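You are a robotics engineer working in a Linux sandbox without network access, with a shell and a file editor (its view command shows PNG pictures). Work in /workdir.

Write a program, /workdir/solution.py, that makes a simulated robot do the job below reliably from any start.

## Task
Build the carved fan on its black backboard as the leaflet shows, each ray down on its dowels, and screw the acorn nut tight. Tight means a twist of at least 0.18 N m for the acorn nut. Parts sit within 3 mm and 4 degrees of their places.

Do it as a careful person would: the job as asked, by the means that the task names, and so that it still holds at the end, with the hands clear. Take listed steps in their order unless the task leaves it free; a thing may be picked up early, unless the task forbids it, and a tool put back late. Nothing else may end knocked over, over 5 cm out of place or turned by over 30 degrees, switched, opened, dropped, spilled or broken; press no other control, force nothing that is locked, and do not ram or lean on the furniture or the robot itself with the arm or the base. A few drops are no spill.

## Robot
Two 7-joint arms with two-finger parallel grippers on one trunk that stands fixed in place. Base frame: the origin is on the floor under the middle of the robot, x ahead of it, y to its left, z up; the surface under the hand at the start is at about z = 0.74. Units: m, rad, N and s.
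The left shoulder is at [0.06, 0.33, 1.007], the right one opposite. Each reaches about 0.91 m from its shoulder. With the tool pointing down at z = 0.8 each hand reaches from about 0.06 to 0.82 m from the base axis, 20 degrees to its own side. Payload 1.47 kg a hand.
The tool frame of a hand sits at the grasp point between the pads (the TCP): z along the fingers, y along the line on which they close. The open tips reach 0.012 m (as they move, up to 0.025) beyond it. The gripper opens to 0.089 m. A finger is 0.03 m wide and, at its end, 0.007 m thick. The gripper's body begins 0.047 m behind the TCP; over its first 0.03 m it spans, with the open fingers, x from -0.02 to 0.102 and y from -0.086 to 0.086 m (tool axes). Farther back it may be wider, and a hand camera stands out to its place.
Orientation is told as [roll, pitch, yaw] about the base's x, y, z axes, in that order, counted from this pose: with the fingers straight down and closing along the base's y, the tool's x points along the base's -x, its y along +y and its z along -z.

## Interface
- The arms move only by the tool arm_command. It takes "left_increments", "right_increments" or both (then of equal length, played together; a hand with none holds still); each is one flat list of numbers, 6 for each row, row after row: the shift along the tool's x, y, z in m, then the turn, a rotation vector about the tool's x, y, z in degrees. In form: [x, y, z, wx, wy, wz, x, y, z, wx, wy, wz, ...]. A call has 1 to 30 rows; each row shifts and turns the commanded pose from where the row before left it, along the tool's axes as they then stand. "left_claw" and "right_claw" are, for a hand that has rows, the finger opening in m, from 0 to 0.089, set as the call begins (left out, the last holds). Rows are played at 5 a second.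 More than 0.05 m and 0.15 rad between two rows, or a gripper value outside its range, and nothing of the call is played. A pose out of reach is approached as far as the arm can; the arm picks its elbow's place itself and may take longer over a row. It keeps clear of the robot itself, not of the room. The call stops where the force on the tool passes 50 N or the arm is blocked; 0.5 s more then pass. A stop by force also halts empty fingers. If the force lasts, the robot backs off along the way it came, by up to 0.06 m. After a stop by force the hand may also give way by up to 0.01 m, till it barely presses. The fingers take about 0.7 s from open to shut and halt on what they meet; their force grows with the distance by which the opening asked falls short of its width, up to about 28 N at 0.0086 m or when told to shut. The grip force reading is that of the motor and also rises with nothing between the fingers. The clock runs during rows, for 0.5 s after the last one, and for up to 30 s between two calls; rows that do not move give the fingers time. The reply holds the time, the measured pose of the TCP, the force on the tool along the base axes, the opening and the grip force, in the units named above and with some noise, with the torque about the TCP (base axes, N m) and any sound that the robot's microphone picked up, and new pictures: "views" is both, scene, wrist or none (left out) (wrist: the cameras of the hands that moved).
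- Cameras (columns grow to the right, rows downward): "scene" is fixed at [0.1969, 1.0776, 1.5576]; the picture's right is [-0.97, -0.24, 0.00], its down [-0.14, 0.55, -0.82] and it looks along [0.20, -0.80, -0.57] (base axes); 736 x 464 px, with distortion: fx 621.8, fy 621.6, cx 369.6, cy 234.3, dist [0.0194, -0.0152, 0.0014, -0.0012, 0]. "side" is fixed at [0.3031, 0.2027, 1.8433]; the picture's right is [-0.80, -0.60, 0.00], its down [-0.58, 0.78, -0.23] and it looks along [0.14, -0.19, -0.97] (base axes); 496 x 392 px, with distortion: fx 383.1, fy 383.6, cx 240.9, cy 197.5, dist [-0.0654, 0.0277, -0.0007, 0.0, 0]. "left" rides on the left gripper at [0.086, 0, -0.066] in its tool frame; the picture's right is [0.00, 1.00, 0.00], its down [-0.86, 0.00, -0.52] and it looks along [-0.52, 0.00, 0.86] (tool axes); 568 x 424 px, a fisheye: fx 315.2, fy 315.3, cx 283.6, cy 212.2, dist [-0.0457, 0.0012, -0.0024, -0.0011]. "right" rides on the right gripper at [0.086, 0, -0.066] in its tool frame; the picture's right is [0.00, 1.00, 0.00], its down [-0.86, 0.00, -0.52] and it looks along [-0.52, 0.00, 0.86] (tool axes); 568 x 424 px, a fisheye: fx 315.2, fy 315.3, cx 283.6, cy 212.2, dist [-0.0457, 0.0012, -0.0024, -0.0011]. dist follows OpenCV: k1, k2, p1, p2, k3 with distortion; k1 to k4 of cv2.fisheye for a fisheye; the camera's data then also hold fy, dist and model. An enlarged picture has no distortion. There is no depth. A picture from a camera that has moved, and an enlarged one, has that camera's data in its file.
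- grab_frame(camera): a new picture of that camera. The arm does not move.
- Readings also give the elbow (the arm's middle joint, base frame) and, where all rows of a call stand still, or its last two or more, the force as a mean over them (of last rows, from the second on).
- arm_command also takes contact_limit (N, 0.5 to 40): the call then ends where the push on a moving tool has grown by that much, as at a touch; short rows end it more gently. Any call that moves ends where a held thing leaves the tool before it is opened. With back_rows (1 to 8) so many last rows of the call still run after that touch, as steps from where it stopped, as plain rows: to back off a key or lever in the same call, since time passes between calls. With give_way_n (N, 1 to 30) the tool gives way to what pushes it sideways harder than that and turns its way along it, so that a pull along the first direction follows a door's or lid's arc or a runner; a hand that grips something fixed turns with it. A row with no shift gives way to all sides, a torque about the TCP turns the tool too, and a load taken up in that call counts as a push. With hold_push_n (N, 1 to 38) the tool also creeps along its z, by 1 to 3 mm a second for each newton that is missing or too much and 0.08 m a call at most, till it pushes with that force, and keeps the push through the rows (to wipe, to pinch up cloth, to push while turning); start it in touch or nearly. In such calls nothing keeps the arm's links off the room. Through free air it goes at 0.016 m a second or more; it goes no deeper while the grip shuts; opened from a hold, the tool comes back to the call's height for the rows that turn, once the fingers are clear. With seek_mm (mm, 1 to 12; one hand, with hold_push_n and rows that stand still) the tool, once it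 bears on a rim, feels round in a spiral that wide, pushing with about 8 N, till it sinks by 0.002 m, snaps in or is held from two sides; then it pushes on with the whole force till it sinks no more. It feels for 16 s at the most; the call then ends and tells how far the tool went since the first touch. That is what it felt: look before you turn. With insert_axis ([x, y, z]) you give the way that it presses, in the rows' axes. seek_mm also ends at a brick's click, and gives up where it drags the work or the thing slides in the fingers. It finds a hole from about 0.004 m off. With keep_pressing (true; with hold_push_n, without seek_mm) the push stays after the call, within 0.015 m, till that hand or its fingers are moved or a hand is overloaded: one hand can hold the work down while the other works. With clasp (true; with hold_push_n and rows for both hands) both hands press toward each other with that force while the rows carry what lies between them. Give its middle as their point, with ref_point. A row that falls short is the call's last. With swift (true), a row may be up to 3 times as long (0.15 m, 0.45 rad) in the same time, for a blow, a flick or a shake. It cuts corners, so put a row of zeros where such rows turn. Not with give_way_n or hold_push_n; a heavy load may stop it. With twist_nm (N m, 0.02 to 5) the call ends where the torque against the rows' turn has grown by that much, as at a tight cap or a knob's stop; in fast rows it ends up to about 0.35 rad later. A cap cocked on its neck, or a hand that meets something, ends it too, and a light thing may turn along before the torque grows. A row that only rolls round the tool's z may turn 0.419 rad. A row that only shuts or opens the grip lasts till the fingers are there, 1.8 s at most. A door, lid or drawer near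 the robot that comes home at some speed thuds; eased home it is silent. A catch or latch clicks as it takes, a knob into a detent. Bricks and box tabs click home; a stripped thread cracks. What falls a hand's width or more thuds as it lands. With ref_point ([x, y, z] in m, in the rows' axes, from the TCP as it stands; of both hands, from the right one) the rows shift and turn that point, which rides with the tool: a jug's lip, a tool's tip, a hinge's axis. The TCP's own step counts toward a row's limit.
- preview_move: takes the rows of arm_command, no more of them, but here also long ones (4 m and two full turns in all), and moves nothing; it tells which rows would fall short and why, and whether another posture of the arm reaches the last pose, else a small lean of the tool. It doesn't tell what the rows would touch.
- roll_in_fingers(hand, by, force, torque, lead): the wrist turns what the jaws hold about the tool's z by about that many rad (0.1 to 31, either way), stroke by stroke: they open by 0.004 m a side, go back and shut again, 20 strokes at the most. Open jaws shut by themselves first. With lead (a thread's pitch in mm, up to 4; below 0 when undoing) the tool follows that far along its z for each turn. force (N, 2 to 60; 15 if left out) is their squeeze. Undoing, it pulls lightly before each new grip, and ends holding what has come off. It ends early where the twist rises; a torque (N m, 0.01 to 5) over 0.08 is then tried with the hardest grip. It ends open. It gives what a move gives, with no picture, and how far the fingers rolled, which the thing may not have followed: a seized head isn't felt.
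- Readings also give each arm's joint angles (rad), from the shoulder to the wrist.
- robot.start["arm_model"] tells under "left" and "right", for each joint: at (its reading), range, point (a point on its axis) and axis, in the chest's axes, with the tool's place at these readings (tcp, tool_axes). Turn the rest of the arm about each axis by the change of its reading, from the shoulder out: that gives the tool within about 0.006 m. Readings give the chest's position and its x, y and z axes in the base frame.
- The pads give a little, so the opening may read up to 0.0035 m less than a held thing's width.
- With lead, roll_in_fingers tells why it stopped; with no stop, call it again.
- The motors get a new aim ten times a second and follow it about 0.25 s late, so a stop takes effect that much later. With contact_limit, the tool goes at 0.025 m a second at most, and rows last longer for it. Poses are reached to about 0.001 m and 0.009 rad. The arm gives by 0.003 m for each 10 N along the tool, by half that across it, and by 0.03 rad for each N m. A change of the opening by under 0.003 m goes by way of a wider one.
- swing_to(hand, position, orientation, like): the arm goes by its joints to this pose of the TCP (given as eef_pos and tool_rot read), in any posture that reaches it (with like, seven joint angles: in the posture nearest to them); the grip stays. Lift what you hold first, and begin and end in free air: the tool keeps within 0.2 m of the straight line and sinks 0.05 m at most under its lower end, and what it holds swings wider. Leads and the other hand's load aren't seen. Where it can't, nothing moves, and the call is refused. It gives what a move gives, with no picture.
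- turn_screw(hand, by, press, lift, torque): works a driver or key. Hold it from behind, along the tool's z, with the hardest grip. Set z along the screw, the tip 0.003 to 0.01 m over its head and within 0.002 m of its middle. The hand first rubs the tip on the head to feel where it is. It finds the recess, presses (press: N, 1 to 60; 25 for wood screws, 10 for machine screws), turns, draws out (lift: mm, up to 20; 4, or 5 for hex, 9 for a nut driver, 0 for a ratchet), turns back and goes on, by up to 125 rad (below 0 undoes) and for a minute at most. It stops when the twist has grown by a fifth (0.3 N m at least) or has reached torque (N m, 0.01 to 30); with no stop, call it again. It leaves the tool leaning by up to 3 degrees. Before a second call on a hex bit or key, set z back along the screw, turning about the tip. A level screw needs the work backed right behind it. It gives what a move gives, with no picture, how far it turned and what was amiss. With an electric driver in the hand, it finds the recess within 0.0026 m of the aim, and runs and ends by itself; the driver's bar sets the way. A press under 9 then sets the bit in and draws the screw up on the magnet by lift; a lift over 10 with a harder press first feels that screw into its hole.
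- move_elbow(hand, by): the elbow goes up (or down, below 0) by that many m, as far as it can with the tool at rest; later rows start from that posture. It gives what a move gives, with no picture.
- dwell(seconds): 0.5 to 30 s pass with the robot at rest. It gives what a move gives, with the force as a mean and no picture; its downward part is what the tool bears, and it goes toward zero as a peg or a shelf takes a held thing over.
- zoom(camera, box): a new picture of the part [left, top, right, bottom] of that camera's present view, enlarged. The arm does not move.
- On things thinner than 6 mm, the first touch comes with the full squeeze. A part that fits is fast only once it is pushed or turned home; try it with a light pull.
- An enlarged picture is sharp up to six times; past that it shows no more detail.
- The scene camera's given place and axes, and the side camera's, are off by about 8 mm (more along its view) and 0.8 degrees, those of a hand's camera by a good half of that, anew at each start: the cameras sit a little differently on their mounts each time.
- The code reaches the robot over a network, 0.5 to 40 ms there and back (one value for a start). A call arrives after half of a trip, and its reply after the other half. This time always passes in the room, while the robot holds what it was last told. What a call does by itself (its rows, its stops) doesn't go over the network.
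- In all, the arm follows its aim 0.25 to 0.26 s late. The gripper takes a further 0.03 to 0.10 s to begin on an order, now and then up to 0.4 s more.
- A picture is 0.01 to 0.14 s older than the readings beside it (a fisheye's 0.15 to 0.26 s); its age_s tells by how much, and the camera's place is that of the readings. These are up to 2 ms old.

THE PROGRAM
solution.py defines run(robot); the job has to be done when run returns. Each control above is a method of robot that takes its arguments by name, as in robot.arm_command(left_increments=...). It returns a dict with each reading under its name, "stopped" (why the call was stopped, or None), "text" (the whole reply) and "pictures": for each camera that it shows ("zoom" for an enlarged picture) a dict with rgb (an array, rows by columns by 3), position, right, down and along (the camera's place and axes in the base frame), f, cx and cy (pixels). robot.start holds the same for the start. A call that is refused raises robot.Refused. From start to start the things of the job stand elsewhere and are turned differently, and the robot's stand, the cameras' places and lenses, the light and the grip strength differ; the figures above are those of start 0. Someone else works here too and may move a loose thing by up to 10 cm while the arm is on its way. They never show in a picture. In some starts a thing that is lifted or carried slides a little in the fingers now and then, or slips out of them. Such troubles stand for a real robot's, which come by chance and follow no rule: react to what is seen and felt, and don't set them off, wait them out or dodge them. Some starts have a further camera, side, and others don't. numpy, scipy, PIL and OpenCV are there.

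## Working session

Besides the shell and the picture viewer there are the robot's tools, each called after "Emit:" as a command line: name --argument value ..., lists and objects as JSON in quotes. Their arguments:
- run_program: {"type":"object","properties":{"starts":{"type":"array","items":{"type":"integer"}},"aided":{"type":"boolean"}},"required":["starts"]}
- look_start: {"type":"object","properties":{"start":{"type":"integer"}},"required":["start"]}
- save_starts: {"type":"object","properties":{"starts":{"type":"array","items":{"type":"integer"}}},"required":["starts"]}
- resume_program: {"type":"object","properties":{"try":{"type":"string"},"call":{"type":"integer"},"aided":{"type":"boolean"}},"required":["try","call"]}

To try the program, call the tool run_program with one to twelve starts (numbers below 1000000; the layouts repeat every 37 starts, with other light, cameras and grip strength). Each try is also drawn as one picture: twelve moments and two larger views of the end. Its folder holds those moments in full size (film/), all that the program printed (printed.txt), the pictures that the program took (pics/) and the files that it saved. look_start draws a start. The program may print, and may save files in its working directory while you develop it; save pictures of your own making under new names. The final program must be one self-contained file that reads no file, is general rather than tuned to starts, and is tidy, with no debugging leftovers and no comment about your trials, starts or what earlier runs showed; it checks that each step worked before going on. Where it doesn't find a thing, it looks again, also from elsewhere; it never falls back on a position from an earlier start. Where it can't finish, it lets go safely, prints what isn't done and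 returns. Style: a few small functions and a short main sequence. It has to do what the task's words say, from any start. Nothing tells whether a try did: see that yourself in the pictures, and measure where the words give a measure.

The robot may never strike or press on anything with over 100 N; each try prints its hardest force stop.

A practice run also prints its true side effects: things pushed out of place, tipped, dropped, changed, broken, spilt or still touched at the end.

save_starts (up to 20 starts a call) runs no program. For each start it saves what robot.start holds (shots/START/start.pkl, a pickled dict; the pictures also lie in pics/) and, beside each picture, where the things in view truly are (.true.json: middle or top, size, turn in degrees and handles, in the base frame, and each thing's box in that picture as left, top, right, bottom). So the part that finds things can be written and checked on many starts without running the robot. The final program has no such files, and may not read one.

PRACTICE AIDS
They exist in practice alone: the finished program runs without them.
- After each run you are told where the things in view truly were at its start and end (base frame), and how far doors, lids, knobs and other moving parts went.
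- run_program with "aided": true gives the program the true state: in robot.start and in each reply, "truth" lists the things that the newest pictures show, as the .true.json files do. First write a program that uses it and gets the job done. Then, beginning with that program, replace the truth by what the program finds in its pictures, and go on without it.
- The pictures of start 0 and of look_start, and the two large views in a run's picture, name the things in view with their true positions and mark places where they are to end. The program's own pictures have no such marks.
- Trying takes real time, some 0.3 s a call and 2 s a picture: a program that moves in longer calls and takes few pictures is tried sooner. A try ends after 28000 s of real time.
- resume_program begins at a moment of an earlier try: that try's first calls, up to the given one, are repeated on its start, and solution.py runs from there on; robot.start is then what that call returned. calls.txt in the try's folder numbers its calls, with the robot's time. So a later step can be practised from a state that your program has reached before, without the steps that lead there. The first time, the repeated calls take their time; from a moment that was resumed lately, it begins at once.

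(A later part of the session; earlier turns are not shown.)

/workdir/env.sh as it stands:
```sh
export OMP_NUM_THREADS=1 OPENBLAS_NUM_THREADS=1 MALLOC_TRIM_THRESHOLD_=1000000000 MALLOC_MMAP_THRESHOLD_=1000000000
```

Emit:
run_program --starts '[111,112,115,116,119,120,123,124,126,129]'

```text
start 111: the program ran to its end; ended at 954 s after 332 calls; force stops 0; side effects: none; picture: runs/026_start111/film.png
truly, at the start (base frame, m): half-round backboard middle [0.559, 0.03, 0.774], turned -90.0 degrees; shortest walnut ray middle [0.583, 0.227, 0.756], turned 0.0 degrees; short walnut ray middle [0.686, 0.304, 0.751], turned 99.0 degrees; long walnut ray middle [0.437, 0.288, 0.756], turned 0.0 degrees; longest walnut ray middle [0.444, 0.41, 0.756], turned 0.0 degrees; long walnut ray middle [0.437, 0.349, 0.756], turned 0.0 degrees; short walnut ray middle [0.384, 0.089, 0.747], turned -122.0 degrees; shortest walnut ray middle [0.582, 0.317, 0.756], turned 23.0 degrees; short lime ray middle [0.719, -0.313, 0.747], turned 158.0 degrees; middle cherry ray middle [0.365, -0.118, 0.753], turned -42.0 degrees; long lime ray middle [0.536, -0.469, 0.747], turned 25.0 degrees; long lime ray middle [0.384, -0.379, 0.756], turned -65.0 degrees; middle cherry ray middle [0.478, -0.317, 0.756], turned -101.0 degrees; short lime ray middle [0.604, -0.214, 0.756], turned -23.0 degrees; half-round hub middle [0.598, -0.322, 0.755], turned -90.0 degrees; acorn nut middle [0.473, -0.155, 0.765], turned -179.0 degrees
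truly, at the end (base frame, m): half-round backboard middle [0.558, 0.03, 0.774], turned -90.0 degrees; shortest walnut ray middle [0.486, 0.12, 0.767], turned 78.0 degrees; short walnut ray middle [0.529, -0.05, 0.767], turned -52.0 degrees; long walnut ray middle [0.563, 0.076, 0.767], turned 26.0 degrees; longest walnut ray middle [0.581, 0.03, 0.767], turned 0.0 degrees; long walnut ray middle [0.564, -0.017, 0.767], turned -26.0 degrees; short walnut ray middle [0.528, 0.108, 0.767], turned 53.0 degrees; shortest walnut ray middle [0.487, -0.062, 0.767], turned -78.0 degrees; short lime ray middle [0.504, -0.049, 0.781], turned -64.0 degrees; middle cherry ray middle [0.539, 0.088, 0.781], turned 39.0 degrees; long lime ray middle [0.565, 0.008, 0.781], turned -13.0 degrees; long lime ray middle [0.565, 0.052, 0.781], turned 13.0 degrees; middle cherry ray middle [0.54, -0.029, 0.781], turned -38.0 degrees; short lime ray middle [0.503, 0.107, 0.781], turned 65.0 degrees; half-round hub middle [0.489, 0.029, 0.794], turned -90.0 degrees; acorn nut middle [0.487, 0.029, 0.817], turned -149.0 degrees
real 1838 cpu 212

start 112: the program ran to its end; ended at 924 s after 346 calls; force stops 0; side effects: none; picture: runs/026_start112/film.png
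truly, at the start (base frame, m): half-round backboard middle [0.609, 0.13, 0.774], turned -90.0 degrees; shortest walnut ray middle [0.633, 0.327, 0.756], turned 0.0 degrees; short walnut ray middle [0.694, 0.52, 0.756], turned -11.0 degrees; long walnut ray middle [0.487, 0.388, 0.756], turned 0.0 degrees; longest walnut ray middle [0.494, 0.51, 0.756], turned 0.0 degrees; long walnut ray middle [0.487, 0.449, 0.756], turned 0.0 degrees; short walnut ray middle [0.436, 0.221, 0.747], turned -75.0 degrees; shortest walnut ray middle [0.7, 0.442, 0.756], turned -154.0 degrees; short lime ray middle [0.71, -0.19, 0.753], turned -156.0 degrees; middle cherry ray middle [0.479, -0.11, 0.756], turned 12.0 degrees; long lime ray middle [0.509, -0.223, 0.756], turned 106.0 degrees; long lime ray middle [0.475, -0.366, 0.747], turned -2.0 degrees; middle cherry ray middle [0.427, 0.066, 0.747], turned 87.0 degrees; short lime ray middle [0.7, -0.11, 0.754], turned -5.0 degrees; half-round hub middle [0.644, -0.312, 0.752], turned 43.0 degrees; acorn nut middle [0.436, -0.049, 0.765], turned -54.0 degrees
truly, at the end (base frame, m): half-round backboard middle [0.608, 0.13, 0.774], turned -90.0 degrees; shortest walnut ray middle [0.537, 0.039, 0.767], turned -78.0 degrees; short walnut ray middle [0.579, 0.051, 0.767], turned -52.0 degrees; long walnut ray middle [0.614, 0.083, 0.767], turned -26.0 degrees; longest walnut ray middle [0.631, 0.13, 0.767], turned 0.0 degrees; long walnut ray middle [0.613, 0.177, 0.767], turned 26.0 degrees; short walnut ray middle [0.579, 0.209, 0.767], turned 52.0 degrees; shortest walnut ray middle [0.536, 0.22, 0.767], turned 78.0 degrees; short lime ray middle [0.553, 0.052, 0.781], turned -67.0 degrees; middle cherry ray middle [0.59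, 0.188, 0.781], turned 39.0 degrees; long lime ray middle [0.614, 0.108, 0.781], turned -13.0 degrees; long lime ray middle [0.615, 0.153, 0.781], turned 13.0 degrees; middle cherry ray middle [0.59, 0.072, 0.781], turned -39.0 degrees; short lime ray middle [0.553, 0.207, 0.781], turned 64.0 degrees; half-round hub middle [0.539, 0.13, 0.794], turned -90.0 degrees; acorn nut middle [0.537, 0.13, 0.817], turned -71.0 degrees
The long walnut ray slipped out of the fingers.
real 1731 cpu 182

start 115: the program ran to its end; ended at 889 s after 315 calls; force stops 0; side effects: none; picture: runs/026_start115/film.png
truly, at the start (base frame, m): half-round backboard middle [0.659, 0.08, 0.774], turned -90.0 degrees; shortest walnut ray middle [0.683, 0.277, 0.756], turned 0.0 degrees; short walnut ray middle [0.7, 0.418, 0.756], turned -171.0 degrees; long walnut ray middle [0.537, 0.338, 0.756], turned 0.0 degrees; longest walnut ray middle [0.544, 0.46, 0.756], turned 0.0 degrees; long walnut ray middle [0.537, 0.399, 0.756], turned 0.0 degrees; short walnut ray middle [0.477, 0.169, 0.747], turned -53.0 degrees; shortest walnut ray middle [0.683, 0.338, 0.756], turned 0.0 degrees; short lime ray middle [0.654, -0.179, 0.756], turned 0.0 degrees; middle cherry ray middle [0.521, -0.117, 0.756], turned 0.0 degrees; long lime ray middle [0.613, -0.428, 0.747], turned 168.0 degrees; long lime ray middle [0.53, -0.255, 0.756], turned 161.0 degrees; middle cherry ray middle [0.521, -0.179, 0.756], turned 0.0 degrees; short lime ray middle [0.483, 0.03, 0.747], turned 62.0 degrees; half-round hub middle [0.775, -0.221, 0.751], turned -41.0 degrees; acorn nut middle [0.632, -0.116, 0.765], turned -148.0 degrees
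truly, at the end (base frame, m): half-round backboard middle [0.658, 0.079, 0.774], turned -89.0 degrees; shortest walnut ray middle [0.585, 0.17, 0.767], turned 78.0 degrees; short walnut ray middle [0.628, 0.158, 0.767], turned 52.0 degrees; long walnut ray middle [0.662, 0.126, 0.767], turned 27.0 degrees; longest walnut ray middle [0.68, 0.08, 0.767], turned 1.0 degrees; long walnut ray middle [0.662, 0.033, 0.767], turned -25.0 degrees; short walnut ray middle [0.629, 0.0, 0.767], turned -51.0 degrees; shortest walnut ray middle [0.587, -0.013, 0.767], turned -77.0 degrees; short lime ray middle [0.603, 0.001, 0.781], turned -64.0 degrees; middle cherry ray middle [0.638, 0.138, 0.781], turned 40.0 degrees; long lime ray middle [0.664, 0.057, 0.781], turned -11.0 degrees; long lime ray middle [0.664, 0.102, 0.781], turned 14.0 degrees; middle cherry ray middle [0.639, 0.021, 0.781], turned -38.0 degrees; short lime ray middle [0.602, 0.157, 0.781], turned 65.0 degrees; half-round hub middle [0.588, 0.078, 0.794], turned -90.0 degrees; acorn nut middle [0.586, 0.079, 0.817], turned 17.0 degrees
The middle cherry ray slipped out of the fingers.
real 1676 cpu 188

start 116: the program ran to its end; ended at 878 s after 323 calls; force stops 0; side effects: none; picture: runs/026_start116/film.png
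truly, at the start (base frame, m): half-round backboard middle [0.66, -0.02, 0.774], turned -90.0 degrees; shortest walnut ray middle [0.683, 0.178, 0.756], turned 0.0 degrees; short walnut ray middle [0.69, 0.301, 0.756], turned 0.0 degrees; long walnut ray middle [0.537, 0.239, 0.756], turned 0.0 degrees; longest walnut ray middle [0.543, 0.361, 0.756], turned 0.0 degrees; long walnut ray middle [0.537, 0.3, 0.756], turned 0.0 degrees; short walnut ray middle [0.53, 0.178, 0.756], turned 0.0 degrees; shortest walnut ray middle [0.683, 0.239, 0.756], turned 0.0 degrees; short lime ray middle [0.683, -0.319, 0.756], turned -95.0 degrees; middle cherry ray middle [0.521, -0.217, 0.756], turned 0.0 degrees; long lime ray middle [0.505, -0.36, 0.756], turned -10.0 degrees; long lime ray middle [0.558, -0.533, 0.747], turned -26.0 degrees; middle cherry ray middle [0.521, -0.279, 0.756], turned 0.0 degrees; short lime ray middle [0.654, -0.217, 0.756], turned 0.0 degrees; half-round hub middle [0.771, -0.274, 0.75], turned -74.0 degrees; acorn nut middle [0.677, -0.477, 0.756], turned -27.0 degrees
truly, at the end (base frame, m): half-round backboard middle [0.659, -0.02, 0.774], turned -90.0 degrees; shortest walnut ray middle [0.587, -0.112, 0.767], turned -78.0 degrees; short walnut ray middle [0.629, 0.059, 0.767], turned 52.0 degrees; long walnut ray middle [0.665, 0.027, 0.767], turned 26.0 degrees; longest walnut ray middle [0.681, -0.02, 0.767], turned 0.0 degrees; long walnut ray middle [0.664, -0.066, 0.767], turned -26.0 degrees; short walnut ray middle [0.63, -0.099, 0.767], turned -52.0 degrees; shortest walnut ray middle [0.588, 0.071, 0.767], turned 78.0 degrees; short lime ray middle [0.605, -0.098, 0.781], turned -65.0 degrees; middle cherry ray middle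 [0.64, -0.078, 0.781], turned -39.0 degrees; long lime ray middle [0.666, 0.003, 0.781], turned 13.0 degrees; long lime ray middle [0.666, -0.043, 0.781], turned -13.0 degrees; middle cherry ray middle [0.64, 0.038, 0.781], turned 40.0 degrees; short lime ray middle [0.605, 0.058, 0.781], turned 65.0 degrees; half-round hub middle [0.59, -0.02, 0.794], turned -90.0 degrees; acorn nut middle [0.588, -0.02, 0.817], turned 161.0 degrees
real 1653 cpu 182

start 119: the program ran to its end; ended at 914 s after 311 calls; force stops 0; side effects: none; picture: runs/026_start119/film.png
truly, at the start (base frame, m): half-round backboard middle [0.61, -0.02, 0.774], turned -90.0 degrees; shortest walnut ray middle [0.633, 0.177, 0.756], turned 0.0 degrees; short walnut ray middle [0.64, 0.299, 0.756], turned 0.0 degrees; long walnut ray middle [0.487, 0.238, 0.756], turned 0.0 degrees; longest walnut ray middle [0.494, 0.36, 0.756], turned 0.0 degrees; long walnut ray middle [0.487, 0.299, 0.756], turned 0.0 degrees; short walnut ray middle [0.444, 0.136, 0.754], turned 95.0 degrees; shortest walnut ray middle [0.633, 0.238, 0.756], turned 0.0 degrees; short lime ray middle [0.643, -0.29, 0.756], turned 13.0 degrees; middle cherry ray middle [0.429, -0.032, 0.747], turned 122.0 degrees; long lime ray middle [0.478, -0.403, 0.756], turned 0.0 degrees; long lime ray middle [0.478, -0.341, 0.756], turned 0.0 degrees; middle cherry ray middle [0.471, -0.279, 0.756], turned 0.0 degrees; short lime ray middle [0.604, -0.217, 0.756], turned 0.0 degrees; half-round hub middle [0.555, -0.527, 0.746], turned -40.0 degrees; acorn nut middle [0.629, -0.372, 0.765], turned 89.0 degrees
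truly, at the end (base frame, m): half-round backboard middle [0.608, -0.02, 0.774], turned -90.0 degrees; shortest walnut ray middle [0.536, 0.071, 0.767], turned 78.0 degrees; short walnut ray middle [0.578, 0.058, 0.767], turned 52.0 degrees; long walnut ray middle [0.613, 0.027, 0.767], turned 26.0 degrees; longest walnut ray middle [0.631, -0.02, 0.767], turned 0.0 degrees; long walnut ray middle [0.613, -0.067, 0.767], turned -26.0 degrees; short walnut ray middle [0.578, -0.099, 0.767], turned -52.0 degrees; shortest walnut ray middle [0.537, -0.111, 0.767], turned -78.0 degrees; short lime ray middle [0.553, 0.057, 0.781], turned 67.0 degrees; middle cherry ray middle [0.589, 0.038, 0.781], turned 39.0 degrees; long lime ray middle [0.614, 0.003, 0.781], turned 15.0 degrees; long lime ray middle [0.614, -0.043, 0.781], turned -13.0 degrees; middle cherry ray middle [0.589, -0.079, 0.781], turned -40.0 degrees; short lime ray middle [0.553, -0.099, 0.781], turned -65.0 degrees; half-round hub middle [0.538, -0.021, 0.794], turned -90.0 degrees; acorn nut middle [0.537, -0.02, 0.817], turned -94.0 degrees
The long walnut ray slipped out of the fingers.
real 1756 cpu 217

start 120: the program ran to its end; ended at 1050 s after 386 calls; force stops 0; side effects: none; picture: runs/026_start120/film.png
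truly, at the start (base frame, m): half-round backboard middle [0.71, -0.07, 0.774], turned -90.0 degrees; shortest walnut ray middle [0.733, 0.127, 0.756], turned 0.0 degrees; short walnut ray middle [0.758, 0.283, 0.756], turned -83.0 degrees; long walnut ray middle [0.49, 0.149, 0.747], turned -84.0 degrees; longest walnut ray middle [0.576, 0.296, 0.756], turned 3.0 degrees; long walnut ray middle [0.587, 0.249, 0.756], turned 0.0 degrees; short walnut ray middle [0.552, 0.059, 0.752], turned 98.0 degrees; shortest walnut ray middle [0.733, 0.188, 0.756], turned 0.0 degrees; short lime ray middle [0.696, -0.337, 0.756], turned 1.0 degrees; middle cherry ray middle [0.563, -0.276, 0.756], turned 1.0 degrees; long lime ray middle [0.57, -0.494, 0.756], turned 132.0 degrees; long lime ray middle [0.571, -0.4, 0.756], turned 1.0 degrees; middle cherry ray middle [0.563, -0.338, 0.756], turned 1.0 degrees; short lime ray middle [0.535, -0.099, 0.747], turned -54.0 degrees; half-round hub middle [0.749, -0.425, 0.755], turned 7.0 degrees; acorn nut middle [0.832, -0.326, 0.756], turned 51.0 degrees
truly, at the end (base frame, m): half-round backboard middle [0.708, -0.071, 0.774], turned -89.0 degrees; shortest walnut ray middle [0.637, -0.164, 0.767], turned -77.0 degrees; short walnut ray middle [0.677, 0.007, 0.767], turned 53.0 degrees; long walnut ray middle [0.714, -0.118, 0.767], turned -25.0 degrees; longest walnut ray middle [0.73, -0.071, 0.767], turned 1.0 degrees; long walnut ray middle [0.712, -0.025, 0.767], turned 27.0 degrees; short walnut ray middle [0.68, -0.151, 0.767], turned -51.0 degrees; shortest walnut ray middle [0.635, 0.018, 0.767], turned 80.0 degrees; short lime ray middle [0.654, -0.15, 0.781], turned -64.0 degrees; middle cherry ray middle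 [0.688, -0.014, 0.781], turned 40.0 degrees; long lime ray middle [0.715, -0.094, 0.781], turned -11.0 degrees; long lime ray middle [0.714, -0.049, 0.781], turned 14.0 degrees; middle cherry ray middle [0.69, -0.13, 0.781], turned -38.0 degrees; short lime ray middle [0.652, 0.005, 0.781], turned 66.0 degrees; half-round hub middle [0.639, -0.073, 0.794], turned -89.0 degrees; acorn nut middle [0.637, -0.072, 0.817], turned -134.0 degrees
The middle cherry ray slipped out of the fingers.
The hub slipped out of the fingers.
The acorn nut slipped out of the fingers.
real 2075 cpu 234

start 123: the program ran to its end; ended at 1044 s after 376 calls; force stops 0; side effects: none; picture: runs/026_start123/film.png
truly, at the start (base frame, m): half-round backboard middle [0.71, -0.07, 0.774], turned -90.0 degrees; shortest walnut ray middle [0.79, 0.176, 0.756], turned 9.0 degrees; short walnut ray middle [0.752, 0.274, 0.756], turned -175.0 degrees; long walnut ray middle [0.587, 0.188, 0.756], turned 0.0 degrees; longest walnut ray middle [0.594, 0.31, 0.756], turned 0.0 degrees; long walnut ray middle [0.587, 0.249, 0.756], turned 0.0 degrees; short walnut ray middle [0.58, 0.127, 0.756], turned 0.0 degrees; shortest walnut ray middle [0.533, -0.078, 0.747], turned 127.0 degrees; short lime ray middle [0.828, -0.3, 0.752], turned -14.0 degrees; middle cherry ray middle [0.529, -0.206, 0.753], turned -86.0 degrees; long lime ray middle [0.586, -0.422, 0.756], turned 165.0 degrees; long lime ray middle [0.65, -0.572, 0.747], turned 179.0 degrees; middle cherry ray middle [0.571, -0.329, 0.756], turned 0.0 degrees; short lime ray middle [0.704, -0.267, 0.756], turned 0.0 degrees; half-round hub middle [0.743, -0.489, 0.753], turned -171.0 degrees; acorn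 nut middle [0.826, -0.396, 0.756], turned -93.0 degrees
truly, at the end (base frame, m): half-round backboard middle [0.709, -0.07, 0.774], turned -90.0 degrees; shortest walnut ray middle [0.636, 0.021, 0.767], turned 78.0 degrees; short walnut ray middle [0.679, -0.148, 0.767], turned -52.0 degrees; long walnut ray middle [0.714, -0.023, 0.767], turned 26.0 degrees; longest walnut ray middle [0.731, -0.069, 0.767], turned 0.0 degrees; long walnut ray middle [0.713, -0.117, 0.767], turned -26.0 degrees; short walnut ray middle [0.679, 0.009, 0.767], turned 52.0 degrees; shortest walnut ray middle [0.637, -0.16, 0.767], turned -78.0 degrees; short lime ray middle [0.654, 0.008, 0.781], turned 65.0 degrees; middle cherry ray middle [0.689, -0.128, 0.781], turned -39.0 degrees; long lime ray middle [0.715, -0.048, 0.781], turned 13.0 degrees; long lime ray middle [0.715, -0.093, 0.781], turned -13.0 degrees; middle cherry ray middle [0.69, -0.011, 0.781], turned 39.0 degrees; short lime ray middle [0.654, -0.148, 0.781], turned -64.0 degrees; half-round hub middle [0.64, -0.07, 0.794], turned -90.0 degrees; acorn nut middle [0.637, -0.07, 0.817], turned 62.0 degrees
real 1880 cpu 202

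start 124: the program ran to its end; ended at 1043 s after 370 calls; force stops 0; side effects: none; picture: runs/026_start124/film.png
truly, at the start (base frame, m): half-round backboard middle [0.709, 0.03, 0.774], turned -90.0 degrees; shortest walnut ray middle [0.745, 0.239, 0.756], turned -176.0 degrees; short walnut ray middle [0.765, 0.358, 0.756], turned 176.0 degrees; long walnut ray middle [0.587, 0.288, 0.756], turned 0.0 degrees; longest walnut ray middle [0.594, 0.41, 0.756], turned 0.0 degrees; long walnut ray middle [0.587, 0.349, 0.756], turned 0.0 degrees; short walnut ray middle [0.58, 0.227, 0.756], turned 0.0 degrees; shortest walnut ray middle [0.733, 0.288, 0.756], turned 0.0 degrees; short lime ray middle [0.564, -0.262, 0.756], turned -160.0 degrees; middle cherry ray middle [0.571, -0.167, 0.756], turned 0.0 degrees; long lime ray middle [0.578, -0.353, 0.756], turned 0.0 degrees; long lime ray middle [0.566, -0.469, 0.747], turned -148.0 degrees; middle cherry ray middle [0.527, -0.028, 0.747], turned 56.0 degrees; short lime ray middle [0.704, -0.167, 0.756], turned 0.0 degrees; half-round hub middle [0.714, -0.378, 0.756], turned 22.0 degrees; acorn nut middle [0.824, -0.305, 0.756], turned -168.0 degrees
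truly, at the end (base frame, m): half-round backboard middle [0.709, 0.029, 0.774], turned -90.0 degrees; shortest walnut ray middle [0.636, 0.119, 0.767], turned 79.0 degrees; short walnut ray middle [0.679, 0.108, 0.767], turned 52.0 degrees; long walnut ray middle [0.714, -0.018, 0.767], turned -26.0 degrees; longest walnut ray middle [0.731, 0.03, 0.767], turned 0.0 degrees; long walnut ray middle [0.713, 0.077, 0.767], turned 27.0 degrees; short walnut ray middle [0.679, -0.05, 0.767], turned -52.0 degrees; shortest walnut ray middle [0.637, -0.062, 0.767], turned -78.0 degrees; short lime ray middle [0.655, -0.049, 0.781], turned -65.0 degrees; middle cherry ray middle [0.69, -0.03, 0.781], turned -39.0 degrees; long lime ray middle [0.715, 0.052, 0.781], turned 14.0 degrees; long lime ray middle [0.715, 0.007, 0.781], turned -13.0 degrees; middle cherry ray middle [0.689, 0.087, 0.781], turned 39.0 degrees; short lime ray middle [0.653, 0.107, 0.781], turned 66.0 degrees; half-round hub middle [0.639, 0.028, 0.794], turned -90.0 degrees; acorn nut middle [0.637, 0.029, 0.817], turned 11.0 degrees
The longest walnut ray slipped out of the fingers.
The longest walnut ray slipped out of the fingers.
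real 1939 cpu 221

start 126: the program ran to its end; ended at 861 s after 302 calls; force stops 0; side effects: none; picture: runs/026_start126/film.png
truly, at the start (base frame, m): half-round backboard middle [0.61, -0.07, 0.774], turned -90.0 degrees; shortest walnut ray middle [0.633, 0.127, 0.756], turned 0.0 degrees; short walnut ray middle [0.64, 0.249, 0.756], turned 0.0 degrees; long walnut ray middle [0.487, 0.188, 0.756], turned 0.0 degrees; longest walnut ray middle [0.494, 0.31, 0.756], turned 0.0 degrees; long walnut ray middle [0.487, 0.249, 0.756], turned 0.0 degrees; short walnut ray middle [0.48, 0.127, 0.756], turned 0.0 degrees; shortest walnut ray middle [0.633, 0.188, 0.756], turned 0.0 degrees; short lime ray middle [0.738, -0.334, 0.747], turned -82.0 degrees; middle cherry ray middle [0.545, -0.272, 0.756], turned -179.0 degrees; long lime ray middle [0.445, -0.532, 0.747], turned -5.0 degrees; long lime ray middle [0.478, -0.391, 0.756], turned 0.0 degrees; middle cherry ray middle [0.471, -0.329, 0.756], turned 0.0 degrees; short lime ray middle [0.446, -0.133, 0.747], turned 92.0 degrees; half-round hub middle [0.578, -0.565, 0.746], turned 58.0 degrees; acorn nut middle [0.574, -0.462, 0.765], turned -30.0 degrees
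truly, at the end (base frame, m): half-round backboard middle [0.607, -0.07, 0.774], turned -90.0 degrees; shortest walnut ray middle [0.535, 0.02, 0.767], turned 79.0 degrees; short walnut ray middle [0.576, 0.008, 0.767], turned 52.0 degrees; long walnut ray middle [0.612, -0.117, 0.767], turned -26.0 degrees; longest walnut ray middle [0.63, -0.07, 0.767], turned 0.0 degrees; long walnut ray middle [0.612, -0.023, 0.767], turned 26.0 degrees; short walnut ray middle [0.577, -0.149, 0.767], turned -52.0 degrees; shortest walnut ray middle [0.536, -0.162, 0.767], turned -78.0 degrees; short lime ray middle [0.552, -0.148, 0.781], turned -65.0 degrees; middle cherry ray middle [0.588, -0.129, 0.781], turned -39.0 degrees; long lime ray middle [0.613, -0.093, 0.781], turned -13.0 degrees; long lime ray middle [0.613, -0.048, 0.781], turned 13.0 degrees; middle cherry ray middle [0.588, -0.012, 0.781], turned 39.0 degrees; short lime ray middle [0.551, 0.007, 0.781], turned 65.0 degrees; half-round hub middle [0.537, -0.07, 0.794], turned -90.0 degrees; acorn nut middle [0.535, -0.071, 0.817], turned 156.0 degrees
real 1599 cpu 173

start 129: the program ran to its end; ended at 879 s after 336 calls; force stops 0; side effects: none; picture: runs/026_start129/film.png
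truly, at the start (base frame, m): half-round backboard middle [0.659, -0.02, 0.774], turned -90.0 degrees; shortest walnut ray middle [0.683, 0.177, 0.756], turned 0.0 degrees; short walnut ray middle [0.724, 0.343, 0.756], turned 131.0 degrees; long walnut ray middle [0.537, 0.238, 0.756], turned 0.0 degrees; longest walnut ray middle [0.544, 0.36, 0.756], turned 0.0 degrees; long walnut ray middle [0.537, 0.299, 0.756], turned 0.0 degrees; short walnut ray middle [0.53, 0.177, 0.756], turned 0.0 degrees; shortest walnut ray middle [0.683, 0.238, 0.756], turned 0.0 degrees; short lime ray middle [0.592, -0.349, 0.756], turned 2.0 degrees; middle cherry ray middle [0.521, -0.217, 0.756], turned 0.0 degrees; long lime ray middle [0.565, -0.451, 0.753], turned 26.0 degrees; long lime ray middle [0.465, -0.34, 0.756], turned -88.0 degrees; middle cherry ray middle [0.476, -0.084, 0.747], turned 98.0 degrees; short lime ray middle [0.654, -0.217, 0.756], turned 0.0 degrees; half-round hub middle [0.789, -0.243, 0.75], turned -11.0 degrees; acorn nut middle [0.771, -0.358, 0.756], turned 171.0 degrees
truly, at the end (base frame, m): half-round backboard middle [0.659, -0.019, 0.774], turned -90.0 degrees; shortest walnut ray middle [0.587, 0.072, 0.767], turned 78.0 degrees; short walnut ray middle [0.629, -0.098, 0.767], turned -53.0 degrees; long walnut ray middle [0.664, 0.027, 0.767], turned 26.0 degrees; longest walnut ray middle [0.681, -0.019, 0.767], turned 0.0 degrees; long walnut ray middle [0.663, -0.066, 0.767], turned -26.0 degrees; short walnut ray middle [0.63, 0.059, 0.767], turned 52.0 degrees; shortest walnut ray middle [0.587, -0.11, 0.767], turned -78.0 degrees; short lime ray middle [0.604, -0.097, 0.781], turned -65.0 degrees; middle cherry ray middle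 [0.64, 0.039, 0.781], turned 39.0 degrees; long lime ray middle [0.665, -0.042, 0.781], turned -13.0 degrees; long lime ray middle [0.665, 0.003, 0.781], turned 13.0 degrees; middle cherry ray middle [0.639, -0.078, 0.781], turned -39.0 degrees; short lime ray middle [0.604, 0.058, 0.781], turned 65.0 degrees; half-round hub middle [0.59, -0.019, 0.794], turned -90.0 degrees; acorn nut middle [0.587, -0.019, 0.817], turned 152.0 degrees
real 1559 cpu 158
```

```bash
cd /workdir && . env.sh; for d in runs/026_start*; do echo "$(basename $d): takes $(grep -c ' take ' $d/log.txt) notthere $(grep -c 'not there' $d/log.txt) upset $(grep -c 'grip.*UPSET' $d/log.txt) drag $(grep -c DRAG $d/log.txt) follow $(grep -c 'follow board' $d/log.txt) cal $(grep -c calibrated $d/log.txt) | $(python rep.py 026 ${d##*start} | grep -o 'tight after.*')"; done; python faces.py 026; cp v/a.png v/b.png; grep -n "take hub\|LOST\|fit .*tilt" runs/026_start120/log.txt | tail -12 | cut -c1-110
```

```text
026_start111: takes 17 notthere 0 upset 0 drag 1 follow 0 cal 2 | tight after 39.0 rad, twist 0.26; then 1. 0.9
026_start112: takes 17 notthere 0 upset 0 drag 0 follow 0 cal 2 | tight after 36.6 rad, twist 0.27; then 1.1 -0. 
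026_start115: takes 16 notthere 0 upset 0 drag 0 follow 0 cal 2 | tight after 36.3 rad, twist 0.27; then 0.9 0.7
026_start116: takes 16 notthere 0 upset 0 drag 0 follow 0 cal 2 | tight after 36.4 rad, twist 0.27; then 1.2 0.6
026_start119: takes 17 notthere 1 upset 0 drag 0 follow 0 cal 2 | tight after 36.6 rad, twist 0.27; then 1.4 0.6
026_start120: takes 21 notthere 0 upset 0 drag 0 follow 0 cal 2 | tight after 39.4 rad, twist 0.26; then 0.4 0.6
026_start123: takes 18 notthere 0 upset 0 drag 0 follow 0 cal 2 | tight after 36.3 rad, twist 0.27; then 0.7 0.9
026_start124: takes 20 notthere 0 upset 3 drag 0 follow 0 cal 2 | tight after 36.7 rad, twist 0.27; then 0.9 0.7
026_start126: takes 15 notthere 0 upset 0 drag 0 follow 0 cal 2 | tight after 36.6 rad, twist 0.27; then 1.5 0.8
026_start129: takes 17 notthere 0 upset 0 drag 0 follow 0 cal 2 | tight after 36.9 rad, twist 0.27; then 0.4 -0.1
176:#260   fit 0.99 1.00 [ 564.  -337.4  755.4] tilt 0 views 2
188:#276   fit 0.98 0.98 [ 570.1 -399.7  755.3] tilt 2 views 2
199:#291   fit 0.99 1.00 [ 569.7 -493.7  755.6] tilt 0 views 2
210:#303 take hub 0.000 right [ 749.  -424.2  754.2] cost 0.5  
211:#307   fit 0.97 1.00 [ 747.9 -424.2  754.8] tilt 0 views 2
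216:#311   LOST [ 746.7 -411.3  842.2] 0.000
218:#315 take hub 0.000 right [ 747.  -422.5  751.8] cost 0.5  
219:#319   fit 0.94 1.00 [ 746.  -423.5  754.6] tilt 0 views 2
231:#335   fit 0.94 0.55 [ 831.9 -325.5  756.1] tilt 1 views 2
236:#339   LOST [ 787.5 -288.8  842.4] 0.000
241:#347   fit 0.98 0.55 [ 829.6 -327.2  754.7] tilt 2 views 2
249:#361   fit 0.99 0.55 [524.  -74.8 756.2] tilt 2 views 2
```

View /workdir/v/b.png

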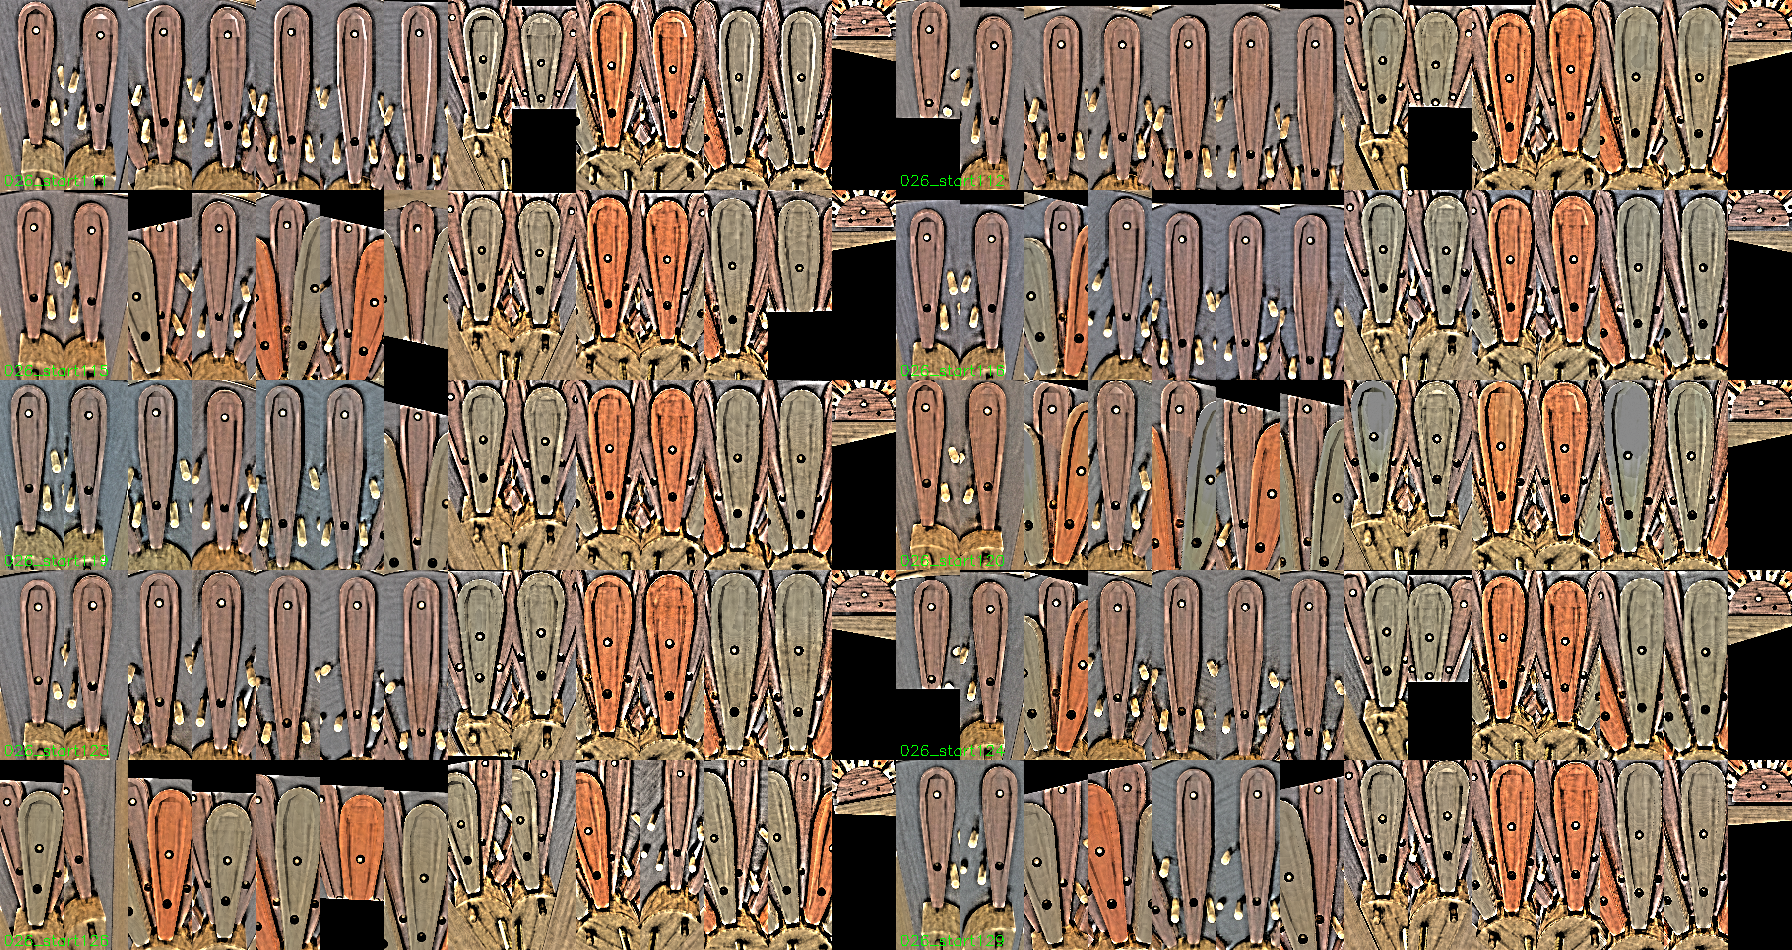

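```bash
cd /workdir && cat mk.sh && ./mk.sh && wc solution.py && grep -n -i -E "#D|log\(|BENCH|pickle|open\(|start [0-9]|trial" solution.py | head -20
```

```text
#!/bin/bash
# ./mk.sh [dbg [extra files]]
cd /workdir
if [ "$1" = dbg ]; then shift; cat src/*.py "$@" dbg.py > solution.py; else cat src/*.py | grep -v '#D$' > solution.py; fi
python -m py_compile solution.py && wc -l solution.py
1530 solution.py
 1530  9639 75379 solution.py
437:        def misses(trial):
438:            return np.concatenate([((view.pixels(apply(to_camera(trial, view), row[:, :3])) - goal)
473:        light = np.log(rgb.mean(2) + 10)
525:    light = cv2.GaussianBlur(np.log(rgb.mean(2) + 20), None, 1.3)
528:    colours, guesses = np.log(cv2.blur(rgb, (3, 3)) + 10), []
545:    red = cv2.GaussianBlur(np.log((rgb[..., 0] + 5) / (rgb[..., 1] + 5)), None, 2.0)
554:    colours = cv2.GaussianBlur(np.log(cv2.resize(rgb, None, None, 0.5, 0.5, cv2.INTER_AREA) + 20), None, 0.7)
899:class Bench:
1040:        colours = cv2.GaussianBlur(np.log(rgb + 20), None, 1.0)
1143:def effort(bench, arm, hand=HAND):
1146:    clutter = cv2.morphologyEx(cv2.morphologyEx(1 - bench.plain, cv2.MORPH_CLOSE, disc(19)), cv2.MORPH_OPEN, disc(13))
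1147:    inside = room(clutter & ~bench.work_area())
1148:    things = cv2.dilate(relief(bench.bodies(None), MAP_CORNER, MAP_SIZE, MAP_PIXEL, TABLE), disc(21))
1173:def pick_options(bench, part, arm):
1176:    depth = intrusion(bench.bodies(part), max(TABLE, part.body[:, 2].min()), part.place)
1177:    moves, reaching = [Move(np.inf, arm, None, 0, None) for _ in costs], effort(bench, arm)
1178:    for extra, skew, opening, lost in liberties(part.kind, bench.touches_board(part)):
1191:def fouling(bench, seats, width, margin=1):
1193:    depth = intrusion(bench.board_bodies(), TABLE, bench.middle, margin)
1197:def seat_costs(bench, slot, kind, arm):
```

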